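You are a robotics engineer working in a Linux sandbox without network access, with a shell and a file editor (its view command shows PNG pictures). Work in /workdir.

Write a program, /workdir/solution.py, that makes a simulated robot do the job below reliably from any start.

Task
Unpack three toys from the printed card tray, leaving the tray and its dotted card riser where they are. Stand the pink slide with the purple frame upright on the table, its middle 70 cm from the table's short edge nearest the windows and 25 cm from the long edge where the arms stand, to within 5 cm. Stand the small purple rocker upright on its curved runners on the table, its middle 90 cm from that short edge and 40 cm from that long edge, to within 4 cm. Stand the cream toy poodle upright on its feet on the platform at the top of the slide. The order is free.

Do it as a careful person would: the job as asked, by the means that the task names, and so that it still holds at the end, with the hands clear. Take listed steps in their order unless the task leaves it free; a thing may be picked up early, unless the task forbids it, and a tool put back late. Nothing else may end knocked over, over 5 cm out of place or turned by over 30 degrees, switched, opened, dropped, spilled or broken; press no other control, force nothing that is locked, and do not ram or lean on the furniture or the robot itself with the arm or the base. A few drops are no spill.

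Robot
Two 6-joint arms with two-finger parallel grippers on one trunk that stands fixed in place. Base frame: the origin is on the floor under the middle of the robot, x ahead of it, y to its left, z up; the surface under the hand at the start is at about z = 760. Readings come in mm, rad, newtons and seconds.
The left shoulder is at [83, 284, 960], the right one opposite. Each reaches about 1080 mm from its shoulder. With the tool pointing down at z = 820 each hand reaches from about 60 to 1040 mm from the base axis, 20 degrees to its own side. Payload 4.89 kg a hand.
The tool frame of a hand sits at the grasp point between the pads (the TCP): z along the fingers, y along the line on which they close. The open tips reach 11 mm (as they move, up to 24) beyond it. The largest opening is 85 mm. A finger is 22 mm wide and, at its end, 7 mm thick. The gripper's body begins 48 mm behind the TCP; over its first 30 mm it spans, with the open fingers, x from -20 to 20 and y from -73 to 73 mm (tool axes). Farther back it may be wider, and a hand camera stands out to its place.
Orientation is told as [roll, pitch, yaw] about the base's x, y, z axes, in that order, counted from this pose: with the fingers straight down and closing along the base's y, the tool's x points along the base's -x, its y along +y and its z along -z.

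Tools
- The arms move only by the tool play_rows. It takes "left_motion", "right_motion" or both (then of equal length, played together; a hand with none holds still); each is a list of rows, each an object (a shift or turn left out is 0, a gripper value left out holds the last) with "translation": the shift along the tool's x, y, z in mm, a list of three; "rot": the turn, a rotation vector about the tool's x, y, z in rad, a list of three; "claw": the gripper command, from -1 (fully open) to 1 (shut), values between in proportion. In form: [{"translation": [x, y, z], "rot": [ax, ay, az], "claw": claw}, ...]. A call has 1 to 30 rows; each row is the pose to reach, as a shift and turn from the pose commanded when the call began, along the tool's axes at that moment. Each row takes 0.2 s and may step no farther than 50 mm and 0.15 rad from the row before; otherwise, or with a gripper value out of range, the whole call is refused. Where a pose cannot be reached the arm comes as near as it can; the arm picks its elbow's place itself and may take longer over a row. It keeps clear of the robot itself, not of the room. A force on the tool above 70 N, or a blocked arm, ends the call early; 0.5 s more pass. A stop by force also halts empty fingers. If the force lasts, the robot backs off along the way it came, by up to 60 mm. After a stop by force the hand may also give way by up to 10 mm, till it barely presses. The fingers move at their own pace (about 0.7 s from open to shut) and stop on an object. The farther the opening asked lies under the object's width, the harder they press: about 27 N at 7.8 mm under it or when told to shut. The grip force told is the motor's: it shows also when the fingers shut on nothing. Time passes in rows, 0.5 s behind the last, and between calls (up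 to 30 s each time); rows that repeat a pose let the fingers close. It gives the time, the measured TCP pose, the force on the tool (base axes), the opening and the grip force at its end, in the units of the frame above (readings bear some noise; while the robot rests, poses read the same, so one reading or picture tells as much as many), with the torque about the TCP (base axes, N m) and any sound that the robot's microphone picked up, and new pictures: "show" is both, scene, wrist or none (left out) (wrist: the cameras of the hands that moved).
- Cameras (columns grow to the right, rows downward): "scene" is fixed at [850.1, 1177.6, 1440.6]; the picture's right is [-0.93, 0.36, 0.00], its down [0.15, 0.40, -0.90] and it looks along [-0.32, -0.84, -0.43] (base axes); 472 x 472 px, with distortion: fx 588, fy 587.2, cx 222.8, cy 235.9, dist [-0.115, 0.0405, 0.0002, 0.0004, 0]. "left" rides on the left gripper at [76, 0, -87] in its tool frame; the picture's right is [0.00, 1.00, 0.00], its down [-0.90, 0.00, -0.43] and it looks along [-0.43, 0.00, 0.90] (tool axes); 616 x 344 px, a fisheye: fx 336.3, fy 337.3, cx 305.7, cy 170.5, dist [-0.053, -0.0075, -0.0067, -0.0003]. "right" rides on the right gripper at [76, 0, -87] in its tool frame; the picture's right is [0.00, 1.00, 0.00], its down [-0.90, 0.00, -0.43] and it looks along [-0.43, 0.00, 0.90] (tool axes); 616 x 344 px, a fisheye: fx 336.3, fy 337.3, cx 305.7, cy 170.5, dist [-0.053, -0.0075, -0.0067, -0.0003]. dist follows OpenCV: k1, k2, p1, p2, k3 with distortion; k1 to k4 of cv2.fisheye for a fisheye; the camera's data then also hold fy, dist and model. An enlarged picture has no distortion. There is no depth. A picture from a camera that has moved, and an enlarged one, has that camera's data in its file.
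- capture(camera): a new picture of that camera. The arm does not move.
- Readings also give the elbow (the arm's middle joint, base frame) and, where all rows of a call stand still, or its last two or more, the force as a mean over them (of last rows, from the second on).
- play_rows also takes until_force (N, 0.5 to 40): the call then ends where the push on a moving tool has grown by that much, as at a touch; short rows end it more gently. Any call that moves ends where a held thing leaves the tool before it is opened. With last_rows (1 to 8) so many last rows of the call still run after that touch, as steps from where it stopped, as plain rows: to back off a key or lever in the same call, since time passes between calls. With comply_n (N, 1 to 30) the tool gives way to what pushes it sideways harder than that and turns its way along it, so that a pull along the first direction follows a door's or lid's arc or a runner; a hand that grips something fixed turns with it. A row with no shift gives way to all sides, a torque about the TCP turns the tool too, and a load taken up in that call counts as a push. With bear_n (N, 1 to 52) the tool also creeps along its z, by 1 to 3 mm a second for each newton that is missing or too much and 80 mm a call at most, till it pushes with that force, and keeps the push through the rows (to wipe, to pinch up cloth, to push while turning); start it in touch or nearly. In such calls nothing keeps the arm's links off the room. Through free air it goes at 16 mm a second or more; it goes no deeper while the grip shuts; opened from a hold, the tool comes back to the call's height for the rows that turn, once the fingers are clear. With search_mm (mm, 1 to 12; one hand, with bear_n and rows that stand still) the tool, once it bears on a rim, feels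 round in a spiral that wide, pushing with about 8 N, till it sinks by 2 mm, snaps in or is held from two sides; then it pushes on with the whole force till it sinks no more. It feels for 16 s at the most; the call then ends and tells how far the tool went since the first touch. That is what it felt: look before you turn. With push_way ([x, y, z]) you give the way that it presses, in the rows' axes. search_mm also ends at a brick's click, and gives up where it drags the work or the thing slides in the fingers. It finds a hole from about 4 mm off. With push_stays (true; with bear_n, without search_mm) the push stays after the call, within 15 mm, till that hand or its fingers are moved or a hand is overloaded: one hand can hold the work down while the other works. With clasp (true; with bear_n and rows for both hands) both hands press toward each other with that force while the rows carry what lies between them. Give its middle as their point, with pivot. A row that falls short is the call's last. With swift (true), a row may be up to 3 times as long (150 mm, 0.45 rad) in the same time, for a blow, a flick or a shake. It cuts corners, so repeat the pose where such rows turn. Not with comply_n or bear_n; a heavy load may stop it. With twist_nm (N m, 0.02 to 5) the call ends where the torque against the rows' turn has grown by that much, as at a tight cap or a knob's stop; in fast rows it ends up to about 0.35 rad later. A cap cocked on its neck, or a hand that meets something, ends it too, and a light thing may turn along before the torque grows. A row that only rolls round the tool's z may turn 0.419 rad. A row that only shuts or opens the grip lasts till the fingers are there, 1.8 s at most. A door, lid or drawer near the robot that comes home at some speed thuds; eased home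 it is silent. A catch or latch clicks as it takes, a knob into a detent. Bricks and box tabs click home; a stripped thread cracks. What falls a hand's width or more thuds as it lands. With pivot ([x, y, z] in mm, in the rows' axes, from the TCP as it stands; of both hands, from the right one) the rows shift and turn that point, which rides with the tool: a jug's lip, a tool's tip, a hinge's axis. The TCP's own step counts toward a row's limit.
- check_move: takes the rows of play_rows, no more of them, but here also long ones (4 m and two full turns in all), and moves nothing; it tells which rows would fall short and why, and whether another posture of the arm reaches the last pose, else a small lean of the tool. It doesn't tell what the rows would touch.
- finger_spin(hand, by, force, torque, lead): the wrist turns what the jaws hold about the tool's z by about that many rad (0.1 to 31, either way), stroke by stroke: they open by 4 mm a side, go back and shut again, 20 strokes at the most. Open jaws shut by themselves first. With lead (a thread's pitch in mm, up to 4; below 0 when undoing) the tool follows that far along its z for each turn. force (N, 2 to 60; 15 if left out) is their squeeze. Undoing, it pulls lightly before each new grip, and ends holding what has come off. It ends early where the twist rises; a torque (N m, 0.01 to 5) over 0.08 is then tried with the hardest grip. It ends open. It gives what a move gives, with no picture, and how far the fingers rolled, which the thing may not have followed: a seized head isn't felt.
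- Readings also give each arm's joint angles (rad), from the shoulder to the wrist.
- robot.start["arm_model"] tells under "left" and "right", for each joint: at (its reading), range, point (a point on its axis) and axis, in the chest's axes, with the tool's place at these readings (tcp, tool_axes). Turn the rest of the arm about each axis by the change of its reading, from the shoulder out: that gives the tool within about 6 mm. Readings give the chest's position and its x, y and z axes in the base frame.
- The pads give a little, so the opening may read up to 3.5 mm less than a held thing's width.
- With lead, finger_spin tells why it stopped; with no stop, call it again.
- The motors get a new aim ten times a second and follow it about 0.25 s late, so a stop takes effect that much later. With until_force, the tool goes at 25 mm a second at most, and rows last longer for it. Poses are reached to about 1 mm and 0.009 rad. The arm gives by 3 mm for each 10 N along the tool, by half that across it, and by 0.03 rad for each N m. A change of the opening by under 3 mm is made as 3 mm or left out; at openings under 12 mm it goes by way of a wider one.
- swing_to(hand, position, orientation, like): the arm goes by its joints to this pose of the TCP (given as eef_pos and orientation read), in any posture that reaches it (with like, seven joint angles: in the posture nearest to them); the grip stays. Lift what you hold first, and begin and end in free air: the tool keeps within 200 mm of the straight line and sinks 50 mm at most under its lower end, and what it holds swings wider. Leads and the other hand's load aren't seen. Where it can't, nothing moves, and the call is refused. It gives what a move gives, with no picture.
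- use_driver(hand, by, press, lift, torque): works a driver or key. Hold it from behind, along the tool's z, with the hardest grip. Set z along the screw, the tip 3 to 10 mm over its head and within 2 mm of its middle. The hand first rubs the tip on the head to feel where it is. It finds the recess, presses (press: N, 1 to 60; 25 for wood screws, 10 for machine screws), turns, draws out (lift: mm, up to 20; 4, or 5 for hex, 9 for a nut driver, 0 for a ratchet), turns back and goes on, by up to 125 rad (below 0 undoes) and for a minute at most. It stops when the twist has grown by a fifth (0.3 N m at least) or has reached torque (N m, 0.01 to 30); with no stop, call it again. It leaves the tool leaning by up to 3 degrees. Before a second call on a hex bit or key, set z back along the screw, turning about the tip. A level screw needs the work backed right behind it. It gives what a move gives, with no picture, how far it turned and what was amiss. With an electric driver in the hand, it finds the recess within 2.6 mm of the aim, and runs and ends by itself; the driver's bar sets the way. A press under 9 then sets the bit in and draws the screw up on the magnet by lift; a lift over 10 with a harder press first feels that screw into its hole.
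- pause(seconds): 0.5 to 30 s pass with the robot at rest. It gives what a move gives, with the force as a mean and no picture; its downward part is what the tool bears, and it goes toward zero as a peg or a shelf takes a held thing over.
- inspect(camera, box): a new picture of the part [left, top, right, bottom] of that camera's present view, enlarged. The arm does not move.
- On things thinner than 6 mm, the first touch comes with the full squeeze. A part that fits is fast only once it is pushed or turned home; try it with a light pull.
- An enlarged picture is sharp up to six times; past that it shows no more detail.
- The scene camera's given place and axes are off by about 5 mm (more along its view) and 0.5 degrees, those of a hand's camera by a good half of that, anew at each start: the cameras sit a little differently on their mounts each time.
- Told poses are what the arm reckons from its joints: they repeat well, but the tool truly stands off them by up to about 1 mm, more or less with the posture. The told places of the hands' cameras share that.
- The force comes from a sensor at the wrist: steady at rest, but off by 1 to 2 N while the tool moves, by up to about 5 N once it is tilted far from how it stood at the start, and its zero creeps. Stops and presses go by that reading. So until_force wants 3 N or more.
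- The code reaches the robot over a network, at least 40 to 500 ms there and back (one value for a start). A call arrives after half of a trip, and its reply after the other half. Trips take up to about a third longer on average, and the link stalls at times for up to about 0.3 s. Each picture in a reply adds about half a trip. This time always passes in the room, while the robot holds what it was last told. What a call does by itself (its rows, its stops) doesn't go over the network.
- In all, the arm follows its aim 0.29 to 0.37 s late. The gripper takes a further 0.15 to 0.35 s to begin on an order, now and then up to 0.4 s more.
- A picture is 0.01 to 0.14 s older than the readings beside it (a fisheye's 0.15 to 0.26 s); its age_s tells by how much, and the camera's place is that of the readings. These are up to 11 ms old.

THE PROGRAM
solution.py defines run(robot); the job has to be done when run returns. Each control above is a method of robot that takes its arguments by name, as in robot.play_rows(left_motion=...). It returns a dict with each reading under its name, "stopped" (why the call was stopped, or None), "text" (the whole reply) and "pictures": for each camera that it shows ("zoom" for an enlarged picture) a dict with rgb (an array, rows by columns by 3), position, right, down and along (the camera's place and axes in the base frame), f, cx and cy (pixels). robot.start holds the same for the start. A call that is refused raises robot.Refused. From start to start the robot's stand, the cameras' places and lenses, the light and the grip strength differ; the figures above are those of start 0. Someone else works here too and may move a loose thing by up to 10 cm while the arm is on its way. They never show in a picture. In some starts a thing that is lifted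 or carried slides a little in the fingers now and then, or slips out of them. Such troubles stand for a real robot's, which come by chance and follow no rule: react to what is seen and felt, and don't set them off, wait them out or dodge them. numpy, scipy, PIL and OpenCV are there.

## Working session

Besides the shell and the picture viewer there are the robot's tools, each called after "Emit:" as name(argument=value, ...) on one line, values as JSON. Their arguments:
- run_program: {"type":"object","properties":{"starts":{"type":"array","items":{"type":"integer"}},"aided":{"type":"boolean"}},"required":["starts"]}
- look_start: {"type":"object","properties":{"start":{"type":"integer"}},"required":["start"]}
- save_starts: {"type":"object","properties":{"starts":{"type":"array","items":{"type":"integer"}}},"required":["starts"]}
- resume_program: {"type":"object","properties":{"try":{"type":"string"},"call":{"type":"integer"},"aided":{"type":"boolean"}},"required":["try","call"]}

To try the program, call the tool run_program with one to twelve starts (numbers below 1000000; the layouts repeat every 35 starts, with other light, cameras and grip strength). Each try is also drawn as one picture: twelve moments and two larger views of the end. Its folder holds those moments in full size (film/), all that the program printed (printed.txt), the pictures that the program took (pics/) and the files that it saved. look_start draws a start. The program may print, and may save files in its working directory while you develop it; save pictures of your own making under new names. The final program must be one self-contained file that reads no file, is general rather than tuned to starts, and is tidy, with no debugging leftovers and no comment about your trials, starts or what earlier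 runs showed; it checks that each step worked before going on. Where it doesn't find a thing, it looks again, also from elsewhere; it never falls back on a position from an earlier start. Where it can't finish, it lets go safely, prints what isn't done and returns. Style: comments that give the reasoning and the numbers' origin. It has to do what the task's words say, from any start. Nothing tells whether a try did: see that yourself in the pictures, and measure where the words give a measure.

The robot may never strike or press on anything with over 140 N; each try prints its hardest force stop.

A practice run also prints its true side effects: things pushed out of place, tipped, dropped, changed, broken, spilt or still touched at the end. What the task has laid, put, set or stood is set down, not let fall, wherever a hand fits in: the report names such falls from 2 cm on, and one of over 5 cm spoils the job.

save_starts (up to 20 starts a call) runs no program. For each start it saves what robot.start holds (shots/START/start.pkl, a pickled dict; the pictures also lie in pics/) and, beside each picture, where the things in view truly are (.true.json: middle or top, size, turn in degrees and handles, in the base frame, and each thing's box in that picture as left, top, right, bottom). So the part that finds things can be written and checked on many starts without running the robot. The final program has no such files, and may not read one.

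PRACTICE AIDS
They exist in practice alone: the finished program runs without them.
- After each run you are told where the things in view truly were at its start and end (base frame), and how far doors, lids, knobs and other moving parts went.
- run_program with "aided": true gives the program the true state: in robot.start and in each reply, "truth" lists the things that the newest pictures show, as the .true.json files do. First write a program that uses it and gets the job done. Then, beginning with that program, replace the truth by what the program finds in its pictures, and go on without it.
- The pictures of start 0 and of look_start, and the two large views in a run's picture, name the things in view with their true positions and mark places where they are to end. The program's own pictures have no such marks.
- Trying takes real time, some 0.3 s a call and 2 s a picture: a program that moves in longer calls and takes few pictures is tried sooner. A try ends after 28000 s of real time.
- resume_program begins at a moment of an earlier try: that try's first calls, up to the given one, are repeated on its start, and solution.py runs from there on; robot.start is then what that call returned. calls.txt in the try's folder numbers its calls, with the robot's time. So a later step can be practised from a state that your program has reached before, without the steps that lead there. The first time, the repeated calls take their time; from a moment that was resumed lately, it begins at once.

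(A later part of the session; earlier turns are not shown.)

View /tmp/m.png

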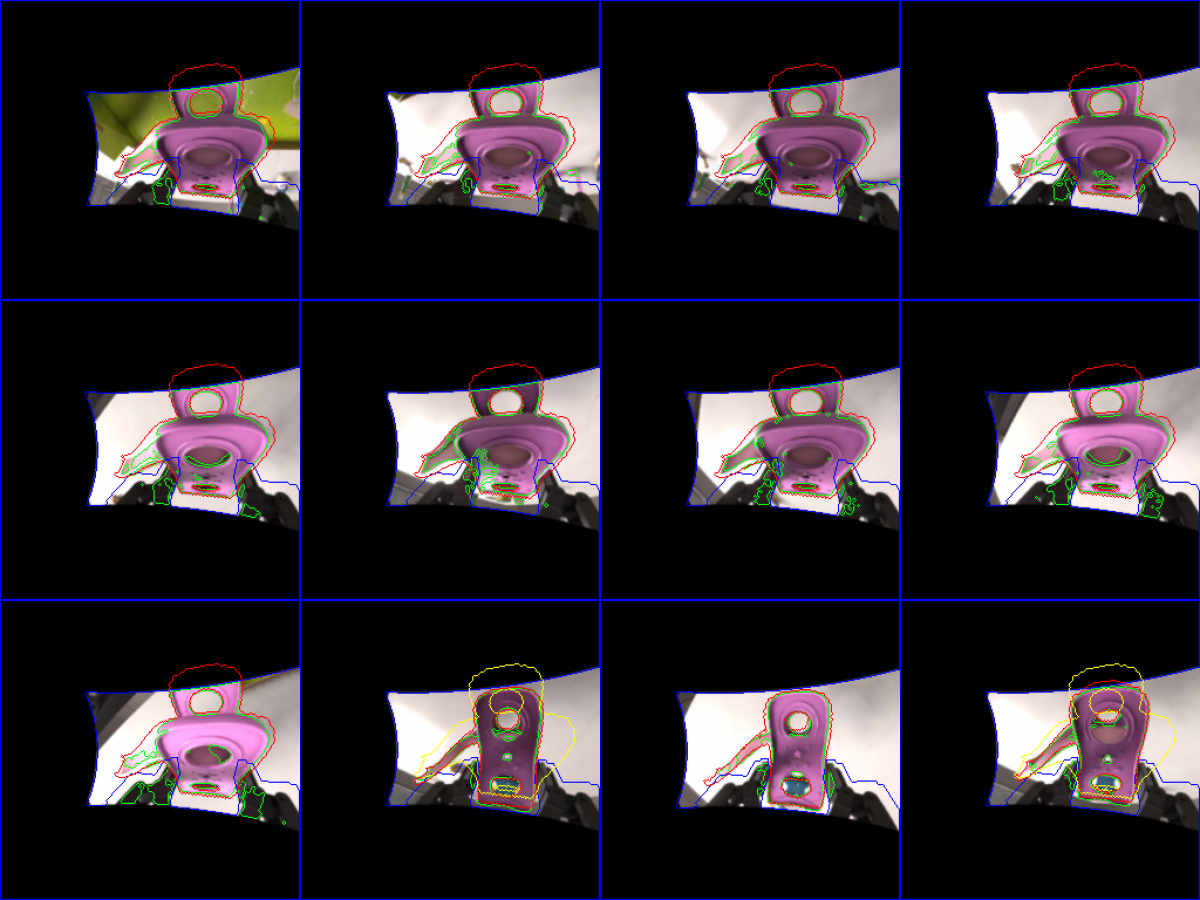

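Emit:
run_program(starts=[320,321,322,323,324,325,326,327,328,329], aided=false)

```text
start 320: the program ran to its end; ended at 457 s after 257 calls; force stops 0; side effects: none; picture: runs/026_start320/film.png
truly, at the start (base frame, mm): toy rocker middle [260.0, 120.0, 809.0], turned 72.0 degrees; marble table centre top [680.0, 110.0, 760.0], turned 90.0 degrees; toy slide middle [388.0, 148.0, 794.0], turned 72.0 degrees; marble table window end top [600.0, -430.0, 760.0], turned 90.0 degrees; toy poodle middle [278.0, 187.0, 811.0], turned -80.0 degrees; slide platform top [390.0, 211.0, 794.0], turned 72.0 degrees; tray front tab middle [573.0, 452.0, 774.0], turned to 38.0 degrees (shut 0.0, open 85.0); cut plastic tie middle [511.0, 372.0, 765.0], turned 90.0 degrees; tray side flap middle [450.0, 501.0, 792.0], turned to 41.0 degrees (shut 0.0, open 85.0); big doll head middle [746.0, 373.0, 775.0], turned to -0.0 degrees (shut 0.0, open 50.0); cut plastic tie middle [443.0, 440.0, 765.0], turned 90.0 degrees; cut plastic tie middle [423.0, 410.0, 765.0], turned 90.0 degrees; cut plastic tie middle [429.0, 375.0, 765.0], turned 90.0 degrees; cut plastic tie middle [418.0, 347.0, 765.0], turned 90.0 degrees; tray front flap middle [513.0, 219.0, 771.0], turned to 14.0 degrees (shut 0.0, open 85.0); red dress doll head middle [872.0, 271.0, 870.0], turned to 0.3 degrees (shut 0.0, open 50.0)
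truly, at the end (base frame, mm): toy rocker middle [641.0, 2.0, 783.0], turned 61.0 degrees; marble table centre top [680.0, 110.0, 760.0], turned 90.0 degrees; toy slide middle [493.0, -203.0, 829.0], turned 45.0 degrees; marble table window end top [600.0, -430.0, 760.0], turned 90.0 degrees; toy poodle middle [536.0, -158.0, 865.0], turned -135.0 degrees; slide platform top [535.0, -159.0, 847.0], turned 45.0 degrees; blue dress doll head middle [623.0, -400.0, 774.0], turned to 0.9 degrees (shut 0.0, open 50.0); blue dress doll left arm middle [659.0, -384.0, 769.0], turned to -18.9 degrees (shut 0.0, open 170.0); blue dress doll left hair lock middle [643.0, -386.0, 762.0], turned to 0.0 degrees (shut 0.0, open 80.0); blue dress doll left hair lock end middle [663.0, -380.0, 763.0], turned to -0.0 degrees (shut 0.0, open 130.0); blue dress doll left leg middle [697.0, -392.0, 784.0], turned to 37.0 degrees (shut 0.0, open 90.0); blue dress doll middle [660.0, -400.0, 773.0], turned 90.0 degrees; blue dress doll right leg middle [697.0, -408.0, 785.0], turned to 39.0 degrees (shut 0.0, open 90.0); blue dress doll right arm middle [659.0, -416.0, 769.0], turned to -18.7 degrees (shut 0.0, open 170.0); blue dress doll right hair lock middle [643.0, -420.0, 762.0], turned to -0.0 degrees (shut 0.0, open 80.0); blue dress doll right hair lock end middle [665.0, -433.0, 763.0], turned to 0.0 degrees (shut 0.0, open 130.0)
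truly, parts that move: tray front tab turns from 0 (shut) to 85 (open) degrees: 38 at the start, 38 to 38 on the way, 38 at the end; tray side flap turns from 0 (shut) to 85 (open) degrees: 41 at the start, 41 to 41 on the way, 41 at the end; big doll head turns from 0 (shut) to 50 (open) degrees: -0 at the start, -0 to -0 on the way, -0 at the end; tray front flap turns from 0 (shut) to 85 (open) degrees: 14 at the start, 14 to 14 on the way, 14 at the end; red dress doll head turns from 0 (shut) to 50 (open) degrees: 0.3 at the start, 0.3 to 0.3 on the way, 0.3 at the end; tray corner tab turns from 0 (shut) to 85 (open) degrees: 30 at the start, 30 to 30 on the way, 30 at the end; blue dress doll head turns from 0 (shut) to 50 (open) degrees: 0.9 at the start, 0.9 to 0.9 on the way, 0.9 at the end; surface spray bottle trigger turns from 0 (shut) to 20 (open) degrees: -0 at the start, -0 to -0 on the way, -0 at the end
All three toys stand where they should.

start 321: the program ran to its end; ended at 850 s after 488 calls; force stops 0; side effects: none; picture: runs/026_start321/film.png
truly, at the start (base frame, mm): toy rocker middle [260.0, 70.0, 809.0], turned 72.0 degrees; marble table centre top [680.0, 60.0, 760.0], turned 90.0 degrees; toy slide middle [388.0, 98.0, 794.0], turned 72.0 degrees; marble table window end top [600.0, -480.0, 760.0], turned 90.0 degrees; toy poodle middle [278.0, 136.0, 811.0], turned -80.0 degrees; slide platform top [390.0, 161.0, 794.0], turned 72.0 degrees; tray front tab middle [573.0, 402.0, 774.0], turned to 38.0 degrees (shut 0.0, open 85.0); big doll head middle [746.0, 322.0, 775.0], turned to -0.0 degrees (shut 0.0, open 50.0); cut plastic tie middle [511.0, 321.0, 765.0], turned 90.0 degrees; red dress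 doll head middle [873.0, 220.0, 870.0], turned to 0.3 degrees (shut 0.0, open 50.0); big doll left arm middle [814.0, 370.0, 773.0], turned to -2.0 degrees (shut 0.0, open 170.0); tray front flap middle [513.0, 169.0, 771.0], turned to 14.0 degrees (shut 0.0, open 85.0); red dress doll right arm middle [895.0, 207.0, 876.0], turned to 45.5 degrees (shut 0.0, open 170.0); big doll middle [817.0, 343.0, 775.0], turned 103.0 degrees; big doll right arm middle [827.0, 317.0, 772.0], turned to -4.0 degrees (shut 0.0, open 170.0); tray side flap middle [450.0, 450.0, 792.0], turned to 41.0 degrees (shut 0.0, open 85.0)
truly, at the end (base frame, mm): toy rocker middle [640.0, -45.0, 783.0], turned 15.0 degrees; marble table centre top [680.0, 60.0, 760.0], turned 90.0 degrees; toy slide middle [493.0, -247.0, 829.0], turned 44.0 degrees; marble table window end top [600.0, -480.0, 760.0], turned 90.0 degrees; toy poodle middle [538.0, -202.0, 865.0], turned -135.0 degrees; slide platform top [536.0, -204.0, 847.0], turned 44.0 degrees; blue dress doll head middle [623.0, -450.0, 774.0], turned to 0.9 degrees (shut 0.0, open 50.0); blue dress doll left arm middle [659.0, -434.0, 769.0], turned to -18.9 degrees (shut 0.0, open 170.0); blue dress doll left hair lock middle [643.0, -436.0, 762.0], turned to 0.0 degrees (shut 0.0, open 80.0); blue dress doll left hair lock end middle [663.0, -430.0, 763.0], turned to -0.0 degrees (shut 0.0, open 130.0); blue dress doll left leg middle [697.0, -442.0, 784.0], turned to 37.0 degrees (shut 0.0, open 90.0); blue dress doll middle [660.0, -450.0, 773.0], turned 90.0 degrees; blue dress doll right leg middle [696.0, -458.0, 785.0], turned to 39.0 degrees (shut 0.0, open 90.0); blue dress doll right arm middle [659.0, -466.0, 769.0],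 turned to -18.7 degrees (shut 0.0, open 170.0); blue dress doll right hair lock middle [643.0, -470.0, 762.0], turned to -0.0 degrees (shut 0.0, open 80.0); blue dress doll right hair lock end middle [665.0, -484.0, 763.0], turned to 0.0 degrees (shut 0.0, open 130.0)
truly, parts that move: tray front tab turns from 0 (shut) to 85 (open) degrees: 38 at the start, 38 to 38 on the way, 38 at the end; big doll head turns from 0 (shut) to 50 (open) degrees: -0 at the start, -0 to -0 on the way, -0 at the end; red dress doll head turns from 0 (shut) to 50 (open) degrees: 0.3 at the start, 0.3 to 0.3 on the way, 0.3 at the end; big doll left arm turns from 0 (shut) to 170 (open) degrees: -2 at the start, -2 to -2 on the way, -2 at the end; tray front flap turns from 0 (shut) to 85 (open) degrees: 14 at the start, 14 to 17.1 on the way, 16.8 at the end; red dress doll right arm turns from 0 (shut) to 170 (open) degrees: 45.5 at the start, 45.5 to 45.5 on the way, 45.5 at the end; big doll right arm turns from 0 (shut) to 170 (open) degrees: -4 at the start, -4 to -4 on the way, -4 at the end; tray side flap turns from 0 (shut) to 85 (open) degrees: 41 at the start, 41 to 41 on the way, 41 at the end
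All three toys stand where they should.

start 322: the program ran to its end; ended at 494 s after 278 calls; force stops 0; side effects: none; picture: runs/026_start322/film.png
truly, at the start (base frame, mm): toy rocker middle [310.0, 70.0, 809.0], turned 72.0 degrees; marble table centre top [730.0, 60.0, 760.0], turned 90.0 degrees; toy slide middle [438.0, 98.0, 794.0], turned 72.0 degrees; marble table window end top [650.0, -480.0, 760.0], turned 90.0 degrees; toy poodle middle [328.0, 136.0, 811.0], turned -80.0 degrees; slide platform top [440.0, 161.0, 794.0], turned 72.0 degrees; tray side flap middle [500.0, 450.0, 792.0], turned to 41.0 degrees (shut 0.0, open 85.0); tray front tab middle [623.0, 402.0, 774.0], turned to 38.0 degrees (shut 0.0, open 85.0); cut plastic tie middle [493.0, 390.0, 765.0], turned 90.0 degrees; cut plastic tie middle [473.0, 359.0, 765.0], turned 90.0 degrees; cut plastic tie middle [479.0, 324.0, 765.0], turned 90.0 degrees; cut plastic tie middle [468.0, 297.0, 765.0], turned 90.0 degrees; tray corner tab middle [364.0, 474.0, 817.0], turned to 30.0 degrees (shut 0.0, open 85.0); cut plastic tie middle [399.0, 370.0, 765.0], turned 90.0 degrees; tray front flap middle [563.0, 169.0, 771.0], turned to 14.0 degrees (shut 0.0, open 85.0); big doll head middle [796.0, 322.0, 775.0], turned to -0.0 degrees (shut 0.0, open 50.0)
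truly, at the end (base frame, mm): toy rocker middle [694.0, -53.0, 783.0], turned 29.0 degrees; marble table centre top [730.0, 60.0, 760.0], turned 90.0 degrees; toy slide middle [547.0, -251.0, 829.0], turned 45.0 degrees; marble table window end top [650.0, -480.0, 760.0], turned 90.0 degrees; toy poodle middle [590.0, -208.0, 865.0], turned -135.0 degrees; slide platform top [590.0, -208.0, 847.0], turned 45.0 degrees; blue dress doll head middle [673.0, -450.0, 774.0], turned to 0.9 degrees (shut 0.0, open 50.0); blue dress doll left arm middle [709.0, -434.0, 769.0], turned to -18.9 degrees (shut 0.0, open 170.0); blue dress doll left hair lock middle [693.0, -436.0, 762.0], turned to 0.0 degrees (shut 0.0, open 80.0); blue dress doll left hair lock end middle [713.0, -430.0, 763.0], turned to -0.0 degrees (shut 0.0, open 130.0); blue dress doll left leg middle [747.0, -442.0, 784.0], turned to 37.0 degrees (shut 0.0, open 90.0); blue dress doll middle [710.0, -450.0, 773.0], turned 90.0 degrees; blue dress doll right leg middle [746.0, -458.0, 785.0], turned to 39.0 degrees (shut 0.0, open 90.0); blue dress doll right arm middle [709.0, -466.0, 769.0], turned to -18.7 degrees (shut 0.0, open 170.0); blue dress doll right hair lock middle [693.0, -470.0, 762.0], turned to -0.0 degrees (shut 0.0, open 80.0); blue dress doll right hair lock end middle [715.0, -484.0, 763.0], turned to 0.0 degrees (shut 0.0, open 130.0)
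truly, parts that move: tray side flap turns from 0 (shut) to 85 (open) degrees: 41 at the start, 41 to 41.1 on the way, 41.1 at the end; tray front tab turns from 0 (shut) to 85 (open) degrees: 38 at the start, 38 to 38 on the way, 38 at the end; tray corner tab turns from 0 (shut) to 85 (open) degrees: 30 at the start, 30 to 30 on the way, 30 at the end; tray front flap turns from 0 (shut) to 85 (open) degrees: 14 at the start, 14 to 14 on the way, 14 at the end; big doll head turns from 0 (shut) to 50 (open) degrees: -0 at the start, -0 to -0 on the way, -0 at the end; blue dress doll head turns from 0 (shut) to 50 (open) degrees: 0.9 at the start, 0.9 to 0.9 on the way, 0.9 at the end; blue dress doll left arm turns from 0 (shut) to 170 (open) degrees: -18.9 at the start, -18.9 to -18.9 on the way, -18.9 at the end; blue dress doll left hair lock turns from 0 (shut) to 80 (open) degrees: 0 at the start, 0 to 0 on the way, 0 at the end
All three toys stand where they should.

start 323: the program ran to its end; ended at 476 s after 259 calls; force stops 0; side effects: none; picture: runs/026_start323/film.png
truly, at the start (base frame, mm): toy rocker middle [360.0, 120.0, 809.0], turned 72.0 degrees; marble table centre top [780.0, 110.0, 760.0], turned 90.0 degrees; toy slide middle [488.0, 148.0, 794.0], turned 72.0 degrees; marble table window end top [700.0, -430.0, 760.0], turned 90.0 degrees; toy poodle middle [378.0, 186.0, 811.0], turned -80.0 degrees; slide platform top [490.0, 211.0, 794.0], turned 72.0 degrees; tray side flap middle [550.0, 500.0, 792.0], turned to 41.0 degrees (shut 0.0, open 85.0); cut plastic tie middle [529.0, 374.0, 765.0], turned 90.0 degrees; cut plastic tie middle [523.0, 409.0, 765.0], turned 90.0 degrees; cut plastic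 tie middle [518.0, 347.0, 765.0], turned 90.0 degrees; cut plastic tie middle [543.0, 440.0, 765.0], turned 90.0 degrees; tray front tab middle [673.0, 452.0, 774.0], turned to 38.0 degrees (shut 0.0, open 85.0); cut plastic tie middle [449.0, 420.0, 765.0], turned 90.0 degrees; tray front flap middle [613.0, 219.0, 771.0], turned to 14.0 degrees (shut 0.0, open 85.0); tray corner tab middle [414.0, 524.0, 817.0], turned to 30.0 degrees (shut 0.0, open 85.0); printed card tray middle [477.0, 253.0, 808.0], turned 72.0 degrees
truly, at the end (base frame, mm): toy rocker middle [752.0, -3.0, 783.0], turned 31.0 degrees; marble table centre top [780.0, 110.0, 760.0], turned 90.0 degrees; toy slide middle [600.0, -205.0, 829.0], turned 45.0 degrees; marble table window end top [700.0, -430.0, 760.0], turned 90.0 degrees; toy poodle middle [644.0, -160.0, 865.0], turned -119.0 degrees; slide platform top [643.0, -162.0, 847.0], turned 45.0 degrees; blue dress doll head middle [723.0, -400.0, 774.0], turned to 0.9 degrees (shut 0.0, open 50.0); blue dress doll left arm middle [759.0, -384.0, 769.0], turned to -18.9 degrees (shut 0.0, open 170.0); blue dress doll left hair lock middle [743.0, -386.0, 762.0], turned to 0.0 degrees (shut 0.0, open 80.0); blue dress doll left hair lock end middle [763.0, -380.0, 763.0], turned to -0.0 degrees (shut 0.0, open 130.0); blue dress doll left leg middle [797.0, -392.0, 784.0], turned to 37.0 degrees (shut 0.0, open 90.0); blue dress doll middle [760.0, -400.0, 773.0], turned 90.0 degrees; blue dress doll right leg middle [796.0, -408.0, 785.0], turned to 39.0 degrees (shut 0.0, open 90.0); blue dress doll right arm middle [759.0, -416.0, 769.0], turned to -18.7 degrees (shut 0.0, open 170.0); blue dress doll right hair lock middle [743.0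, -420.0, 762.0], turned to -0.0 degrees (shut 0.0, open 80.0); blue dress doll right hair lock end middle [765.0, -434.0, 763.0], turned to 0.0 degrees (shut 0.0, open 130.0)
truly, parts that move: tray side flap turns from 0 (shut) to 85 (open) degrees: 41 at the start, 41 to 41.1 on the way, 41.1 at the end; tray front tab turns from 0 (shut) to 85 (open) degrees: 38 at the start, 38 to 38 on the way, 38 at the end; tray front flap turns from 0 (shut) to 85 (open) degrees: 14 at the start, 14 to 14 on the way, 14 at the end; tray corner tab turns from 0 (shut) to 85 (open) degrees: 30 at the start, 30 to 30 on the way, 30 at the end; blue dress doll head turns from 0 (shut) to 50 (open) degrees: 0.9 at the start, 0.9 to 0.9 on the way, 0.9 at the end; blue dress doll right hair lock end turns from 0 (shut) to 130 (open) degrees: 0 at the start, 0 to 0 on the way, 0 at the end; blue dress doll right hair lock turns from 0 (shut) to 80 (open) degrees: -0 at the start, -0 to -0 on the way, -0 at the end; blue dress doll right arm turns from 0 (shut) to 170 (open) degrees: -18.7 at the start, -18.7 to -18.7 on the way, -18.7 at the end
All three toys stand where they should.

start 324: the program ran to its end; ended at 457 s after 264 calls; force stops 0; side effects: none; picture: runs/026_start324/film.png
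truly, at the start (base frame, mm): toy rocker middle [310.0, 120.0, 809.0], turned 72.0 degrees; marble table centre top [730.0, 110.0, 760.0], turned 90.0 degrees; toy slide middle [438.0, 148.0, 794.0], turned 72.0 degrees; marble table window end top [650.0, -430.0, 760.0], turned 90.0 degrees; toy poodle middle [328.0, 186.0, 811.0], turned -80.0 degrees; slide platform top [440.0, 211.0, 794.0], turned 72.0 degrees; tray front tab middle [623.0, 452.0, 774.0], turned to 38.0 degrees (shut 0.0, open 85.0); cut plastic tie middle [561.0, 371.0, 765.0], turned 90.0 degrees; big doll head middle [796.0, 372.0, 775.0], turned to -0.0 degrees (shut 0.0, open 50.0); tray front flap middle [563.0, 219.0, 771.0], turned to 14.0 degrees (shut 0.0, open 85.0); cut plastic tie middle [479.0, 374.0, 765.0], turned 90.0 degrees; tray side flap middle [500.0, 500.0, 792.0], turned to 41.0 degrees (shut 0.0, open 85.0); cut plastic tie middle [468.0, 347.0, 765.0], turned 90.0 degrees; cut plastic tie middle [493.0, 440.0, 765.0], turned 90.0 degrees; cut plastic tie middle [473.0, 409.0, 765.0], turned 90.0 degrees; red dress doll head middle [923.0, 270.0, 870.0], turned to 0.3 degrees (shut 0.0, open 50.0)
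truly, at the end (base frame, mm): toy rocker middle [703.0, -1.0, 783.0], turned 45.0 degrees; marble table centre top [730.0, 110.0, 760.0], turned 90.0 degrees; toy slide middle [549.0, -199.0, 829.0], turned 60.0 degrees; marble table window end top [650.0, -430.0, 760.0], turned 90.0 degrees; toy poodle middle [579.0, -148.0, 865.0], turned -109.0 degrees; slide platform top [579.0, -147.0, 847.0], turned 60.0 degrees; blue dress doll head middle [673.0, -400.0, 774.0], turned to 0.9 degrees (shut 0.0, open 50.0); blue dress doll left arm middle [709.0, -384.0, 769.0], turned to -18.9 degrees (shut 0.0, open 170.0); blue dress doll left hair lock middle [693.0, -386.0, 762.0], turned to 0.0 degrees (shut 0.0, open 80.0); blue dress doll left hair lock end middle [713.0, -380.0, 763.0], turned to -0.0 degrees (shut 0.0, open 130.0); blue dress doll left leg middle [747.0, -392.0, 784.0], turned to 37.0 degrees (shut 0.0, open 90.0); blue dress doll middle [710.0, -400.0, 773.0], turned 90.0 degrees; blue dress doll right leg middle [746.0, -408.0, 785.0], turned to 39.0 degrees (shut 0.0, open 90.0); blue dress doll right arm middle [709.0, -416.0, 769.0], turned to -18.7 degrees (shut 0.0, open 170.0); blue dress doll right hair lock middle [693.0, -420.0, 762.0], turned to -0.0 degrees (shut 0.0, open 80.0); blue dress doll right hair lock end middle [715.0, -434.0, 763.0], turned to 0.0 degrees (shut 0.0, open 130.0)
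truly, parts that move: tray front tab turns from 0 (shut) to 85 (open) degrees: 38 at the start, 38 to 38 on the way, 38 at the end; big doll head turns from 0 (shut) to 50 (open) degrees: -0 at the start, -0 to -0 on the way, -0 at the end; tray front flap turns from 0 (shut) to 85 (open) degrees: 14 at the start, 14 to 14 on the way, 14 at the end; tray side flap turns from 0 (shut) to 85 (open) degrees: 41 at the start, 41 to 41 on the way, 41 at the end; red dress doll head turns from 0 (shut) to 50 (open) degrees: 0.3 at the start, 0.3 to 0.3 on the way, 0.3 at the end; tray corner tab turns from 0 (shut) to 85 (open) degrees: 30 at the start, 30 to 30 on the way, 30 at the end; blue dress doll right hair lock end turns from 0 (shut) to 130 (open) degrees: 0 at the start, 0 to 0 on the way, 0 at the end; blue dress doll head turns from 0 (shut) to 50 (open) degrees: 0.9 at the start, 0.9 to 0.9 on the way, 0.9 at the end
All three toys stand where they should.

start 325: the program ran to its end; ended at 511 s after 277 calls; force stops 0; side effects: none; picture: runs/026_start325/film.png
truly, at the start (base frame, mm): toy rocker middle [260.0, 120.0, 809.0], turned 72.0 degrees; marble table centre top [680.0, 110.0, 760.0], turned 90.0 degrees; toy slide middle [388.0, 148.0, 794.0], turned 72.0 degrees; marble table window end top [600.0, -430.0, 760.0], turned 90.0 degrees; toy poodle middle [278.0, 186.0, 811.0], turned -80.0 degrees; slide platform top [390.0, 211.0, 794.0], turned 72.0 degrees; tray front flap middle [513.0, 219.0, 771.0], turned to 14.0 degrees (shut 0.0, open 85.0); cut plastic tie middle [511.0, 371.0, 765.0], turned 90.0 degrees; cut plastic tie middle [418.0, 347.0, 765.0], turned 90.0 degrees; cut plastic tie middle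 [429.0, 374.0, 765.0], turned 90.0 degrees; tray front tab middle [573.0, 452.0, 774.0], turned to 38.0 degrees (shut 0.0, open 85.0); cut plastic tie middle [423.0, 409.0, 765.0], turned 90.0 degrees; cut plastic tie middle [443.0, 440.0, 765.0], turned 90.0 degrees; tray side flap middle [450.0, 500.0, 792.0], turned to 41.0 degrees (shut 0.0, open 85.0); printed card tray middle [377.0, 253.0, 808.0], turned 72.0 degrees; big doll head middle [746.0, 372.0, 775.0], turned to -0.0 degrees (shut 0.0, open 50.0)
truly, at the end (base frame, mm): toy rocker middle [644.0, 8.0, 783.0], turned 45.0 degrees; marble table centre top [680.0, 110.0, 760.0], turned 90.0 degrees; toy slide middle [495.0, -196.0, 829.0], turned 60.0 degrees; marble table window end top [600.0, -430.0, 760.0], turned 90.0 degrees; toy poodle middle [524.0, -142.0, 865.0], turned -121.0 degrees; slide platform top [525.0, -143.0, 847.0], turned 60.0 degrees; blue dress doll head middle [623.0, -400.0, 774.0], turned to 0.9 degrees (shut 0.0, open 50.0); blue dress doll left arm middle [659.0, -384.0, 769.0], turned to -18.9 degrees (shut 0.0, open 170.0); blue dress doll left hair lock middle [643.0, -386.0, 762.0], turned to 0.0 degrees (shut 0.0, open 80.0); blue dress doll left hair lock end middle [663.0, -380.0, 763.0], turned to -0.0 degrees (shut 0.0, open 130.0); blue dress doll middle [660.0, -400.0, 773.0], turned 90.0 degrees; blue dress doll left leg middle [697.0, -392.0, 784.0], turned to 37.0 degrees (shut 0.0, open 90.0); blue dress doll right leg middle [696.0, -408.0, 785.0], turned to 39.0 degrees (shut 0.0, open 90.0); blue dress doll right arm middle [659.0, -416.0, 769.0], turned to -18.7 degrees (shut 0.0, open 170.0); blue dress doll right hair lock middle [643.0, -420.0,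 762.0], turned to -0.0 degrees (shut 0.0, open 80.0); blue dress doll right hair lock end middle [665.0, -434.0, 763.0], turned to 0.0 degrees (shut 0.0, open 130.0)
truly, parts that move: tray front flap turns from 0 (shut) to 85 (open) degrees: 14 at the start, 14 to 14 on the way, 14 at the end; tray front tab turns from 0 (shut) to 85 (open) degrees: 38 at the start, 38 to 38 on the way, 38 at the end; tray side flap turns from 0 (shut) to 85 (open) degrees: 41 at the start, 41 to 41.1 on the way, 41.1 at the end; big doll head turns from 0 (shut) to 50 (open) degrees: -0 at the start, -0 to -0 on the way, -0 at the end; blue dress doll left arm turns from 0 (shut) to 170 (open) degrees: -18.9 at the start, -18.9 to -18.9 on the way, -18.9 at the end; blue dress doll left hair lock end turns from 0 (shut) to 130 (open) degrees: -0 at the start, -0 to -0 on the way, -0 at the end; blue dress doll left leg turns from 0 (shut) to 90 (open) degrees: 37 at the start, 37 to 37 on the way, 37 at the end; blue dress doll left hair lock turns from 0 (shut) to 80 (open) degrees: 0 at the start, 0 to 0 on the way, 0 at the end
All three toys stand where they should.

start 326: the program ran to its end; ended at 616 s after 332 calls; force stops 0; side effects: none; picture: runs/026_start326/film.png
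truly, at the start (base frame, mm): toy rocker middle [260.0, 70.0, 809.0], turned 72.0 degrees; marble table centre top [680.0, 60.0, 760.0], turned 90.0 degrees; toy slide middle [388.0, 98.0, 794.0], turned 72.0 degrees; marble table window end top [600.0, -480.0, 760.0], turned 90.0 degrees; toy poodle middle [278.0, 136.0, 811.0], turned -80.0 degrees; slide platform top [390.0, 161.0, 794.0], turned 72.0 degrees; cut plastic tie middle [511.0, 321.0, 765.0], turned 90.0 degrees; cut plastic tie middle [429.0, 324.0, 765.0], turned 90.0 degrees; cut plastic tie middle [418.0, 297.0, 765.0], turned 90.0 degrees; tray side flap middle [450.0, 450.0, 792.0], turned to 41.0 degrees (shut 0.0, open 85.0); cut plastic tie middle [423.0, 359.0, 765.0], turned 90.0 degrees; tray front flap middle [513.0, 169.0, 771.0], turned to 14.0 degrees (shut 0.0, open 85.0); blue dress doll head middle [623.0, -450.0, 774.0], turned to 0.9 degrees (shut 0.0, open 50.0); cut plastic tie middle [443.0, 390.0, 765.0], turned 90.0 degrees; tray front tab middle [573.0, 402.0, 774.0], turned to 38.0 degrees (shut 0.0, open 85.0); blue dress doll left arm middle [659.0, -434.0, 769.0], turned to -18.9 degrees (shut 0.0, open 170.0)
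truly, at the end (base frame, mm): toy rocker middle [650.0, -55.0, 783.0], turned 44.0 degrees; marble table centre top [680.0, 60.0, 760.0], turned 90.0 degrees; toy slide middle [496.0, -253.0, 829.0], turned 75.0 degrees; marble table window end top [600.0, -480.0, 760.0], turned 90.0 degrees; toy poodle middle [510.0, -193.0, 865.0], turned -88.0 degrees; slide platform top [512.0, -195.0, 847.0], turned 75.0 degrees; blue dress doll head middle [623.0, -450.0, 774.0], turned to 0.9 degrees (shut 0.0, open 50.0); blue dress doll left arm middle [659.0, -434.0, 769.0], turned to -18.9 degrees (shut 0.0, open 170.0); blue dress doll left hair lock middle [643.0, -436.0, 762.0], turned to 0.0 degrees (shut 0.0, open 80.0); blue dress doll left hair lock end middle [663.0, -430.0, 763.0], turned to -0.0 degrees (shut 0.0, open 130.0); blue dress doll middle [660.0, -450.0, 773.0], turned 90.0 degrees; blue dress doll left leg middle [697.0, -442.0, 784.0], turned to 37.0 degrees (shut 0.0, open 90.0); blue dress doll right leg middle [696.0, -458.0, 785.0], turned to 39.0 degrees (shut 0.0, open 90.0); blue dress doll right arm middle [659.0, -466.0, 769.0], turned to -18.7 degrees (shut 0.0, open 170.0); blue dress doll right hair lock middle [643.0, -470.0, 762.0], turned to -0.0 degrees (shut 0.0, open 80.0); blue dress doll right hair lock end middle [665.0, -484.0, 763.0], turned to 0.0 degrees (shut 0.0, open 130.0)
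truly, parts that move: tray side flap turns from 0 (shut) to 85 (open) degrees: 41 at the start, 41 to 41 on the way, 41 at the end; tray front flap turns from 0 (shut) to 85 (open) degrees: 14 at the start, 14 to 14 on the way, 14 at the end; blue dress doll head turns from 0 (shut) to 50 (open) degrees: 0.9 at the start, 0.9 to 0.9 on the way, 0.9 at the end; tray front tab turns from 0 (shut) to 85 (open) degrees: 38 at the start, 38 to 38 on the way, 38 at the end; blue dress doll left arm turns from 0 (shut) to 170 (open) degrees: -18.9 at the start, -18.9 to -18.9 on the way, -18.9 at the end; blue dress doll left hair lock turns from 0 (shut) to 80 (open) degrees: 0 at the start, 0 to 0 on the way, 0 at the end; blue dress doll left hair lock end turns from 0 (shut) to 130 (open) degrees: -0 at the start, -0 to -0 on the way, -0 at the end; blue dress doll left leg turns from 0 (shut) to 90 (open) degrees: 37 at the start, 37 to 37 on the way, 37 at the end
All three toys stand where they should.

start 327: the program ran to its end; ended at 464 s after 257 calls; force stops 0; side effects: none; picture: runs/026_start327/film.png
truly, at the start (base frame, mm): toy rocker middle [310.0, 70.0, 809.0], turned 72.0 degrees; marble table centre top [730.0, 60.0, 760.0], turned 90.0 degrees; toy slide middle [438.0, 98.0, 794.0], turned 72.0 degrees; marble table window end top [650.0, -480.0, 760.0], turned 90.0 degrees; toy poodle middle [328.0, 136.0, 811.0], turned -80.0 degrees; slide platform top [440.0, 161.0, 794.0], turned 72.0 degrees; tray front tab middle [623.0, 402.0, 774.0], turned to 38.0 degrees (shut 0.0, open 85.0); tray side flap middle [500.0, 450.0, 792.0], turned to 41.0 degrees (shut 0.0, open 85.0); cut plastic tie middle [493.0,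 390.0, 765.0], turned 90.0 degrees; cut plastic tie middle [479.0, 324.0, 765.0], turned 90.0 degrees; big doll head middle [796.0, 322.0, 775.0], turned to -0.0 degrees (shut 0.0, open 50.0); cut plastic tie middle [473.0, 359.0, 765.0], turned 90.0 degrees; tray front flap middle [563.0, 169.0, 771.0], turned to 14.0 degrees (shut 0.0, open 85.0); cut plastic tie middle [468.0, 297.0, 765.0], turned 90.0 degrees; red dress doll head middle [923.0, 220.0, 870.0], turned to 0.3 degrees (shut 0.0, open 50.0); big doll left arm middle [864.0, 370.0, 773.0], turned to -2.0 degrees (shut 0.0, open 170.0)
truly, at the end (base frame, mm): toy rocker middle [696.0, -50.0, 783.0], turned 60.0 degrees; marble table centre top [730.0, 60.0, 760.0], turned 90.0 degrees; toy slide middle [545.0, -254.0, 829.0], turned 45.0 degrees; marble table window end top [650.0, -480.0, 760.0], turned 90.0 degrees; toy poodle middle [588.0, -210.0, 865.0], turned -136.0 degrees; slide platform top [588.0, -211.0, 847.0], turned 45.0 degrees; blue dress doll head middle [673.0, -450.0, 774.0], turned to 0.9 degrees (shut 0.0, open 50.0); blue dress doll left arm middle [709.0, -434.0, 769.0], turned to -18.9 degrees (shut 0.0, open 170.0); blue dress doll left hair lock middle [693.0, -436.0, 762.0], turned to 0.0 degrees (shut 0.0, open 80.0); blue dress doll left hair lock end middle [713.0, -430.0, 763.0], turned to -0.0 degrees (shut 0.0, open 130.0); blue dress doll left leg middle [747.0, -442.0, 784.0], turned to 37.0 degrees (shut 0.0, open 90.0); blue dress doll middle [710.0, -450.0, 773.0], turned 90.0 degrees; blue dress doll right leg middle [746.0, -458.0, 785.0], turned to 39.0 degrees (shut 0.0, open 90.0); blue dress doll right arm middle [709.0, -466.0, 769.0], turned to -18.7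 degrees (shut 0.0, open 170.0); blue dress doll right hair lock middle [693.0, -470.0, 762.0], turned to -0.0 degrees (shut 0.0, open 80.0); blue dress doll right hair lock end middle [715.0, -484.0, 763.0], turned to 0.0 degrees (shut 0.0, open 130.0)
truly, parts that move: tray front tab turns from 0 (shut) to 85 (open) degrees: 38 at the start, 38 to 38 on the way, 38 at the end; tray side flap turns from 0 (shut) to 85 (open) degrees: 41 at the start, 41 to 41.1 on the way, 41.1 at the end; big doll head turns from 0 (shut) to 50 (open) degrees: -0 at the start, -0 to -0 on the way, -0 at the end; tray front flap turns from 0 (shut) to 85 (open) degrees: 14 at the start, 14 to 14 on the way, 14 at the end; red dress doll head turns from 0 (shut) to 50 (open) degrees: 0.3 at the start, 0.3 to 0.3 on the way, 0.3 at the end; big doll left arm turns from 0 (shut) to 170 (open) degrees: -2 at the start, -2 to -2 on the way, -2 at the end; blue dress doll head turns from 0 (shut) to 50 (open) degrees: 0.9 at the start, 0.9 to 0.9 on the way, 0.9 at the end; blue dress doll right leg turns from 0 (shut) to 90 (open) degrees: 39 at the start, 39 to 39 on the way, 39 at the end
All three toys stand where they should.

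start 328: the program ran to its end; ended at 550 s after 307 calls; force stops 0; side effects: none; picture: runs/026_start328/film.png
truly, at the start (base frame, mm): toy rocker middle [360.0, 120.0, 809.0], turned 72.0 degrees; marble table centre top [780.0, 110.0, 760.0], turned 90.0 degrees; toy slide middle [488.0, 148.0, 794.0], turned 72.0 degrees; marble table window end top [700.0, -430.0, 760.0], turned 90.0 degrees; toy poodle middle [378.0, 187.0, 811.0], turned -80.0 degrees; slide platform top [490.0, 211.0, 794.0], turned 72.0 degrees; blue dress doll head middle [723.0, -400.0, 774.0], turned to 0.9 degrees (shut 0.0, open 50.0); blue dress doll left arm middle [759.0, -384.0, 769.0], turned to -18.9 degrees (shut 0.0, open 170.0); printed card tray middle [476.0, 253.0, 808.0], turned 72.0 degrees; cut plastic tie middle [518.0, 347.0, 765.0], turned 90.0 degrees; blue dress doll left hair lock end middle [763.0, -380.0, 763.0], turned to -0.0 degrees (shut 0.0, open 130.0); cut plastic tie middle [529.0, 375.0, 765.0], turned 90.0 degrees; blue dress doll left leg middle [797.0, -392.0, 784.0], turned to 37.0 degrees (shut 0.0, open 90.0); blue dress doll middle [760.0, -400.0, 773.0], turned 90.0 degrees; tray front flap middle [613.0, 219.0, 771.0], turned to 14.0 degrees (shut 0.0, open 85.0); cut plastic tie middle [611.0, 372.0, 765.0], turned 90.0 degrees
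truly, at the end (base frame, mm): toy rocker middle [749.0, 3.0, 783.0], turned -23.0 degrees; marble table centre top [780.0, 110.0, 760.0], turned 90.0 degrees; toy slide middle [596.0, -193.0, 829.0], turned -44.0 degrees; marble table window end top [700.0, -430.0, 760.0], turned 90.0 degrees; toy poodle middle [637.0, -241.0, 865.0], turned -44.0 degrees; slide platform top [640.0, -235.0, 847.0], turned -44.0 degrees; blue dress doll head middle [723.0, -400.0, 774.0], turned to 0.9 degrees (shut 0.0, open 50.0); blue dress doll left arm middle [759.0, -384.0, 769.0], turned to -18.9 degrees (shut 0.0, open 170.0); blue dress doll left hair lock middle [743.0, -386.0, 762.0], turned to 0.0 degrees (shut 0.0, open 80.0); blue dress doll middle [760.0, -400.0, 773.0], turned 90.0 degrees; blue dress doll left leg middle [797.0, -392.0, 784.0], turned to 37.0 degrees (shut 0.0, open 90.0); blue dress doll left hair lock end middle [763.0, -380.0, 763.0], turned to -0.0 degrees (shut 0.0, open 130.0); blue dress doll right leg middle [797.0, -408.0, 785.0], turned to 39.0 degrees (shut 0.0, open 90.0); blue dress doll right arm middle [759.0, -416.0, 769.0], turned to -18.7 degrees (shut 0.0, open 170.0); blue dress doll right hair lock middle [743.0, -420.0, 762.0], turned to -0.0 degrees (shut 0.0, open 80.0); blue dress doll right hair lock end middle [765.0, -433.0, 763.0], turned to 0.0 degrees (shut 0.0, open 130.0)
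truly, parts that move: blue dress doll head turns from 0 (shut) to 50 (open) degrees: 0.9 at the start, 0.9 to 0.9 on the way, 0.9 at the end; blue dress doll left arm turns from 0 (shut) to 170 (open) degrees: -18.9 at the start, -18.9 to -18.9 on the way, -18.9 at the end; blue dress doll left hair lock end turns from 0 (shut) to 130 (open) degrees: -0 at the start, -0 to -0 on the way, -0 at the end; blue dress doll left leg turns from 0 (shut) to 90 (open) degrees: 37 at the start, 37 to 37 on the way, 37 at the end; tray front flap turns from 0 (shut) to 85 (open) degrees: 14 at the start, 14 to 14 on the way, 14 at the end; blue dress doll right leg turns from 0 (shut) to 90 (open) degrees: 39 at the start, 39 to 39 on the way, 39 at the end; blue dress doll right hair lock end turns from 0 (shut) to 130 (open) degrees: 0 at the start, 0 to 0 on the way, 0 at the end; blue dress doll right hair lock turns from 0 (shut) to 80 (open) degrees: -0 at the start, -0 to -0 on the way, -0 at the end
All three toys stand where they should.

start 329: the program ran to its end; ended at 545 s after 294 calls; force stops 0; side effects: none; picture: runs/026_start329/film.png
truly, at the start (base frame, mm): toy rocker middle [310.0, 120.0, 809.0], turned 72.0 degrees; marble table centre top [730.0, 110.0, 760.0], turned 90.0 degrees; toy slide middle [438.0, 148.0, 794.0], turned 72.0 degrees; marble table window end top [650.0, -430.0, 760.0], turned 90.0 degrees; toy poodle middle [328.0, 186.0, 811.0], turned -80.0 degrees; slide platform top [440.0, 211.0, 794.0], turned 72.0 degrees; blue dress doll head middle [673.0, -400.0, 774.0], turned to 0.9 degrees (shut 0.0, open 50.0); blue dress doll left arm middle [709.0, -384.0, 769.0], turned to -18.9 degrees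 (shut 0.0, open 170.0); blue dress doll left leg middle [747.0, -392.0, 784.0], turned to 37.0 degrees (shut 0.0, open 90.0); blue dress doll left hair lock middle [693.0, -386.0, 762.0], turned to 0.0 degrees (shut 0.0, open 80.0); blue dress doll left hair lock end middle [713.0, -380.0, 763.0], turned to -0.0 degrees (shut 0.0, open 130.0); printed card tray middle [427.0, 253.0, 808.0], turned 72.0 degrees; cut plastic tie middle [468.0, 347.0, 765.0], turned 90.0 degrees; blue dress doll middle [710.0, -400.0, 773.0], turned 90.0 degrees; cut plastic tie middle [479.0, 374.0, 765.0], turned 90.0 degrees; blue dress doll right leg middle [746.0, -408.0, 785.0], turned to 39.0 degrees (shut 0.0, open 90.0)
truly, at the end (base frame, mm): toy rocker middle [696.0, 4.0, 783.0], turned 46.0 degrees; marble table centre top [730.0, 110.0, 760.0], turned 90.0 degrees; toy slide middle [546.0, -199.0, 829.0], turned 180.0 degrees; marble table window end top [650.0, -430.0, 760.0], turned 90.0 degrees; toy poodle middle [483.0, -200.0, 865.0], turned -180.0 degrees; slide platform top [485.0, -199.0, 847.0], turned 180.0 degrees; blue dress doll head middle [673.0, -400.0, 774.0], turned to 0.9 degrees (shut 0.0, open 50.0); blue dress doll left hair lock middle [693.0, -386.0, 762.0], turned to 0.0 degrees (shut 0.0, open 80.0); blue dress doll left arm middle [709.0, -384.0, 769.0], turned to -18.9 degrees (shut 0.0, open 170.0); blue dress doll middle [710.0, -400.0, 773.0], turned 90.0 degrees; blue dress doll left hair lock end middle [713.0, -380.0, 763.0], turned to -0.0 degrees (shut 0.0, open 130.0); blue dress doll right hair lock middle [693.0, -420.0, 762.0], turned to -0.0 degrees (shut 0.0, open 80.0); blue dress doll right arm middle [709.0, -416.0, 769.0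], turned to -18.7 degrees (shut 0.0, open 170.0); blue dress doll left leg middle [747.0, -392.0, 784.0], turned to 37.0 degrees (shut 0.0, open 90.0); blue dress doll right leg middle [746.0, -408.0, 785.0], turned to 39.0 degrees (shut 0.0, open 90.0); blue dress doll right hair lock end middle [715.0, -434.0, 763.0], turned to 0.0 degrees (shut 0.0, open 130.0)
truly, parts that move: blue dress doll head turns from 0 (shut) to 50 (open) degrees: 0.9 at the start, 0.9 to 0.9 on the way, 0.9 at the end; blue dress doll left arm turns from 0 (shut) to 170 (open) degrees: -18.9 at the start, -18.9 to -18.9 on the way, -18.9 at the end; blue dress doll left leg turns from 0 (shut) to 90 (open) degrees: 37 at the start, 37 to 37 on the way, 37 at the end; blue dress doll left hair lock turns from 0 (shut) to 80 (open) degrees: 0 at the start, 0 to 0 on the way, 0 at the end; blue dress doll left hair lock end turns from 0 (shut) to 130 (open) degrees: -0 at the start, -0 to -0 on the way, -0 at the end; blue dress doll right leg turns from 0 (shut) to 90 (open) degrees: 39 at the start, 39 to 39 on the way, 39 at the end; blue dress doll right arm turns from 0 (shut) to 170 (open) degrees: -18.7 at the start, -18.7 to -18.7 on the way, -18.7 at the end; blue dress doll right hair lock turns from 0 (shut) to 80 (open) degrees: -0 at the start, -0 to -0 on the way, -0 at the end
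All three toys stand where they should.
```

```bash
cd /workdir && ls runs | tail -20 && grep -E "CHANGED|replan|False|NONE|NO MOVE|left the" runs/026_start*/log.txt | cut -c1-220 | head -60
```

```text
024_start312
024_start313
025_start309
025_start311
025_start314
025_start315
025_start316
025_start317
025_start318
025_start319
026_start320
026_start321
026_start322
026_start323
026_start324
026_start325
026_start326
026_start327
026_start328
026_start329
runs/026_start321/log.txt: 100.5   in_hand @5 CHANGED w 65.6 [414  91 832] y73 t128
runs/026_start321/log.txt: 100.5   replan NONE
runs/026_start321/log.txt: 221.5    #131 stop: stopped in row 7 (right hand): the held thing left the tool; F [-0.2, 0.4, -0.3] at [563.9, -198.7, 857.2]
runs/026_start321/log.txt: 250.8  confirm @16 slide c1.03 NONE
runs/026_start321/log.txt: 250.8 PICK slide site 0 w65.0 y [10.  0.  0.] z [ 0.  9. -5.] x [-0.  5.  9.] c0.0 False
runs/026_start321/log.txt: 288.7   in_hand @19 CHANGED w 65.6 [ 424 -278  829] y45 t125
runs/026_start321/log.txt: 288.7   replan NONE
runs/026_start321/log.txt: 327.1   in_hand @22 CHANGED w 65.6 [ 452 -306  833] y33 t108
runs/026_start321/log.txt: 327.1   replan NONE
runs/026_start321/log.txt: 459.5    #275 stop: stopped in row 11 (right hand): the held thing left the tool F [0.6, -0.2, -0.5] at [554.4, 29.5, 819.3]
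runs/026_start321/log.txt: 538.6    #320 stop: stopped in row 3 (right hand): the held thing left the tool; F [1.4, -1.4, 0.2] at [506.9, 73.3, 820.3]
runs/026_start322/log.txt: 199.4    #116 stop: stopped in row 10 (right hand): the held thing left the tool F [1.0, 0.2, 0.1] at [596.5, 33.2, 822.2]
runs/026_start322/log.txt: 284.9   in_hand @21 CHANGED w 42.1 [601  35 789] y61 t32
runs/026_start322/log.txt: 284.9   replan [697 -49 782] y30 t0
runs/026_start324/log.txt: 249.3   in_hand @22 CHANGED w 42.9 [661   1 792] y19 t84
runs/026_start324/log.txt: 249.3   replan [699   1 782] y45 t0
runs/026_start325/log.txt: 207.2    #115 stop: stopped in row 5 (right hand): the held thing left the tool; F [-0.1, -0.7, -0.9] at [473.4, 108.9, 830.1]
runs/026_start326/log.txt: 118.0   in_hand @9 CHANGED w 62.0 [ 560 -132  864] y70 t41
runs/026_start326/log.txt: 118.0   replan [ 498 -253  829] y60 t0
runs/026_start326/log.txt: 123.6   replan [ 447 -283  829] y80 t0
runs/026_start326/log.txt: 331.0    #183 stop: stopped in row 7 (right hand): the held thing left the tool; F [0.5, 2.4, -0.8] at [645.2, -48.9, 827.3]
runs/026_start328/log.txt:  50.0  identify @2 poodle 4 c0.50 NONE at [470.2 260.5 790. ]
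runs/026_start328/log.txt: 254.3  confirm @23 rocker c0.67 NONE
runs/026_start328/log.txt: 254.3 PICK rocker site 1 w42.4 y [10.  0.  0.] z [ 0.  8. -6.] x [-0.  6.  8.] c0.7 False
runs/026_start328/log.txt: 326.7   in_hand @27 CHANGED w 42.8 [769 -24 793] y23 t88
runs/026_start328/log.txt: 326.7   replan [744   4 782] y-15 t0
runs/026_start329/log.txt: 101.5   in_hand @5 CHANGED w 65.1 [447 145 838] y73 t106
runs/026_start329/log.txt: 101.5   replan [ 535 -229  792] y60 t89
```

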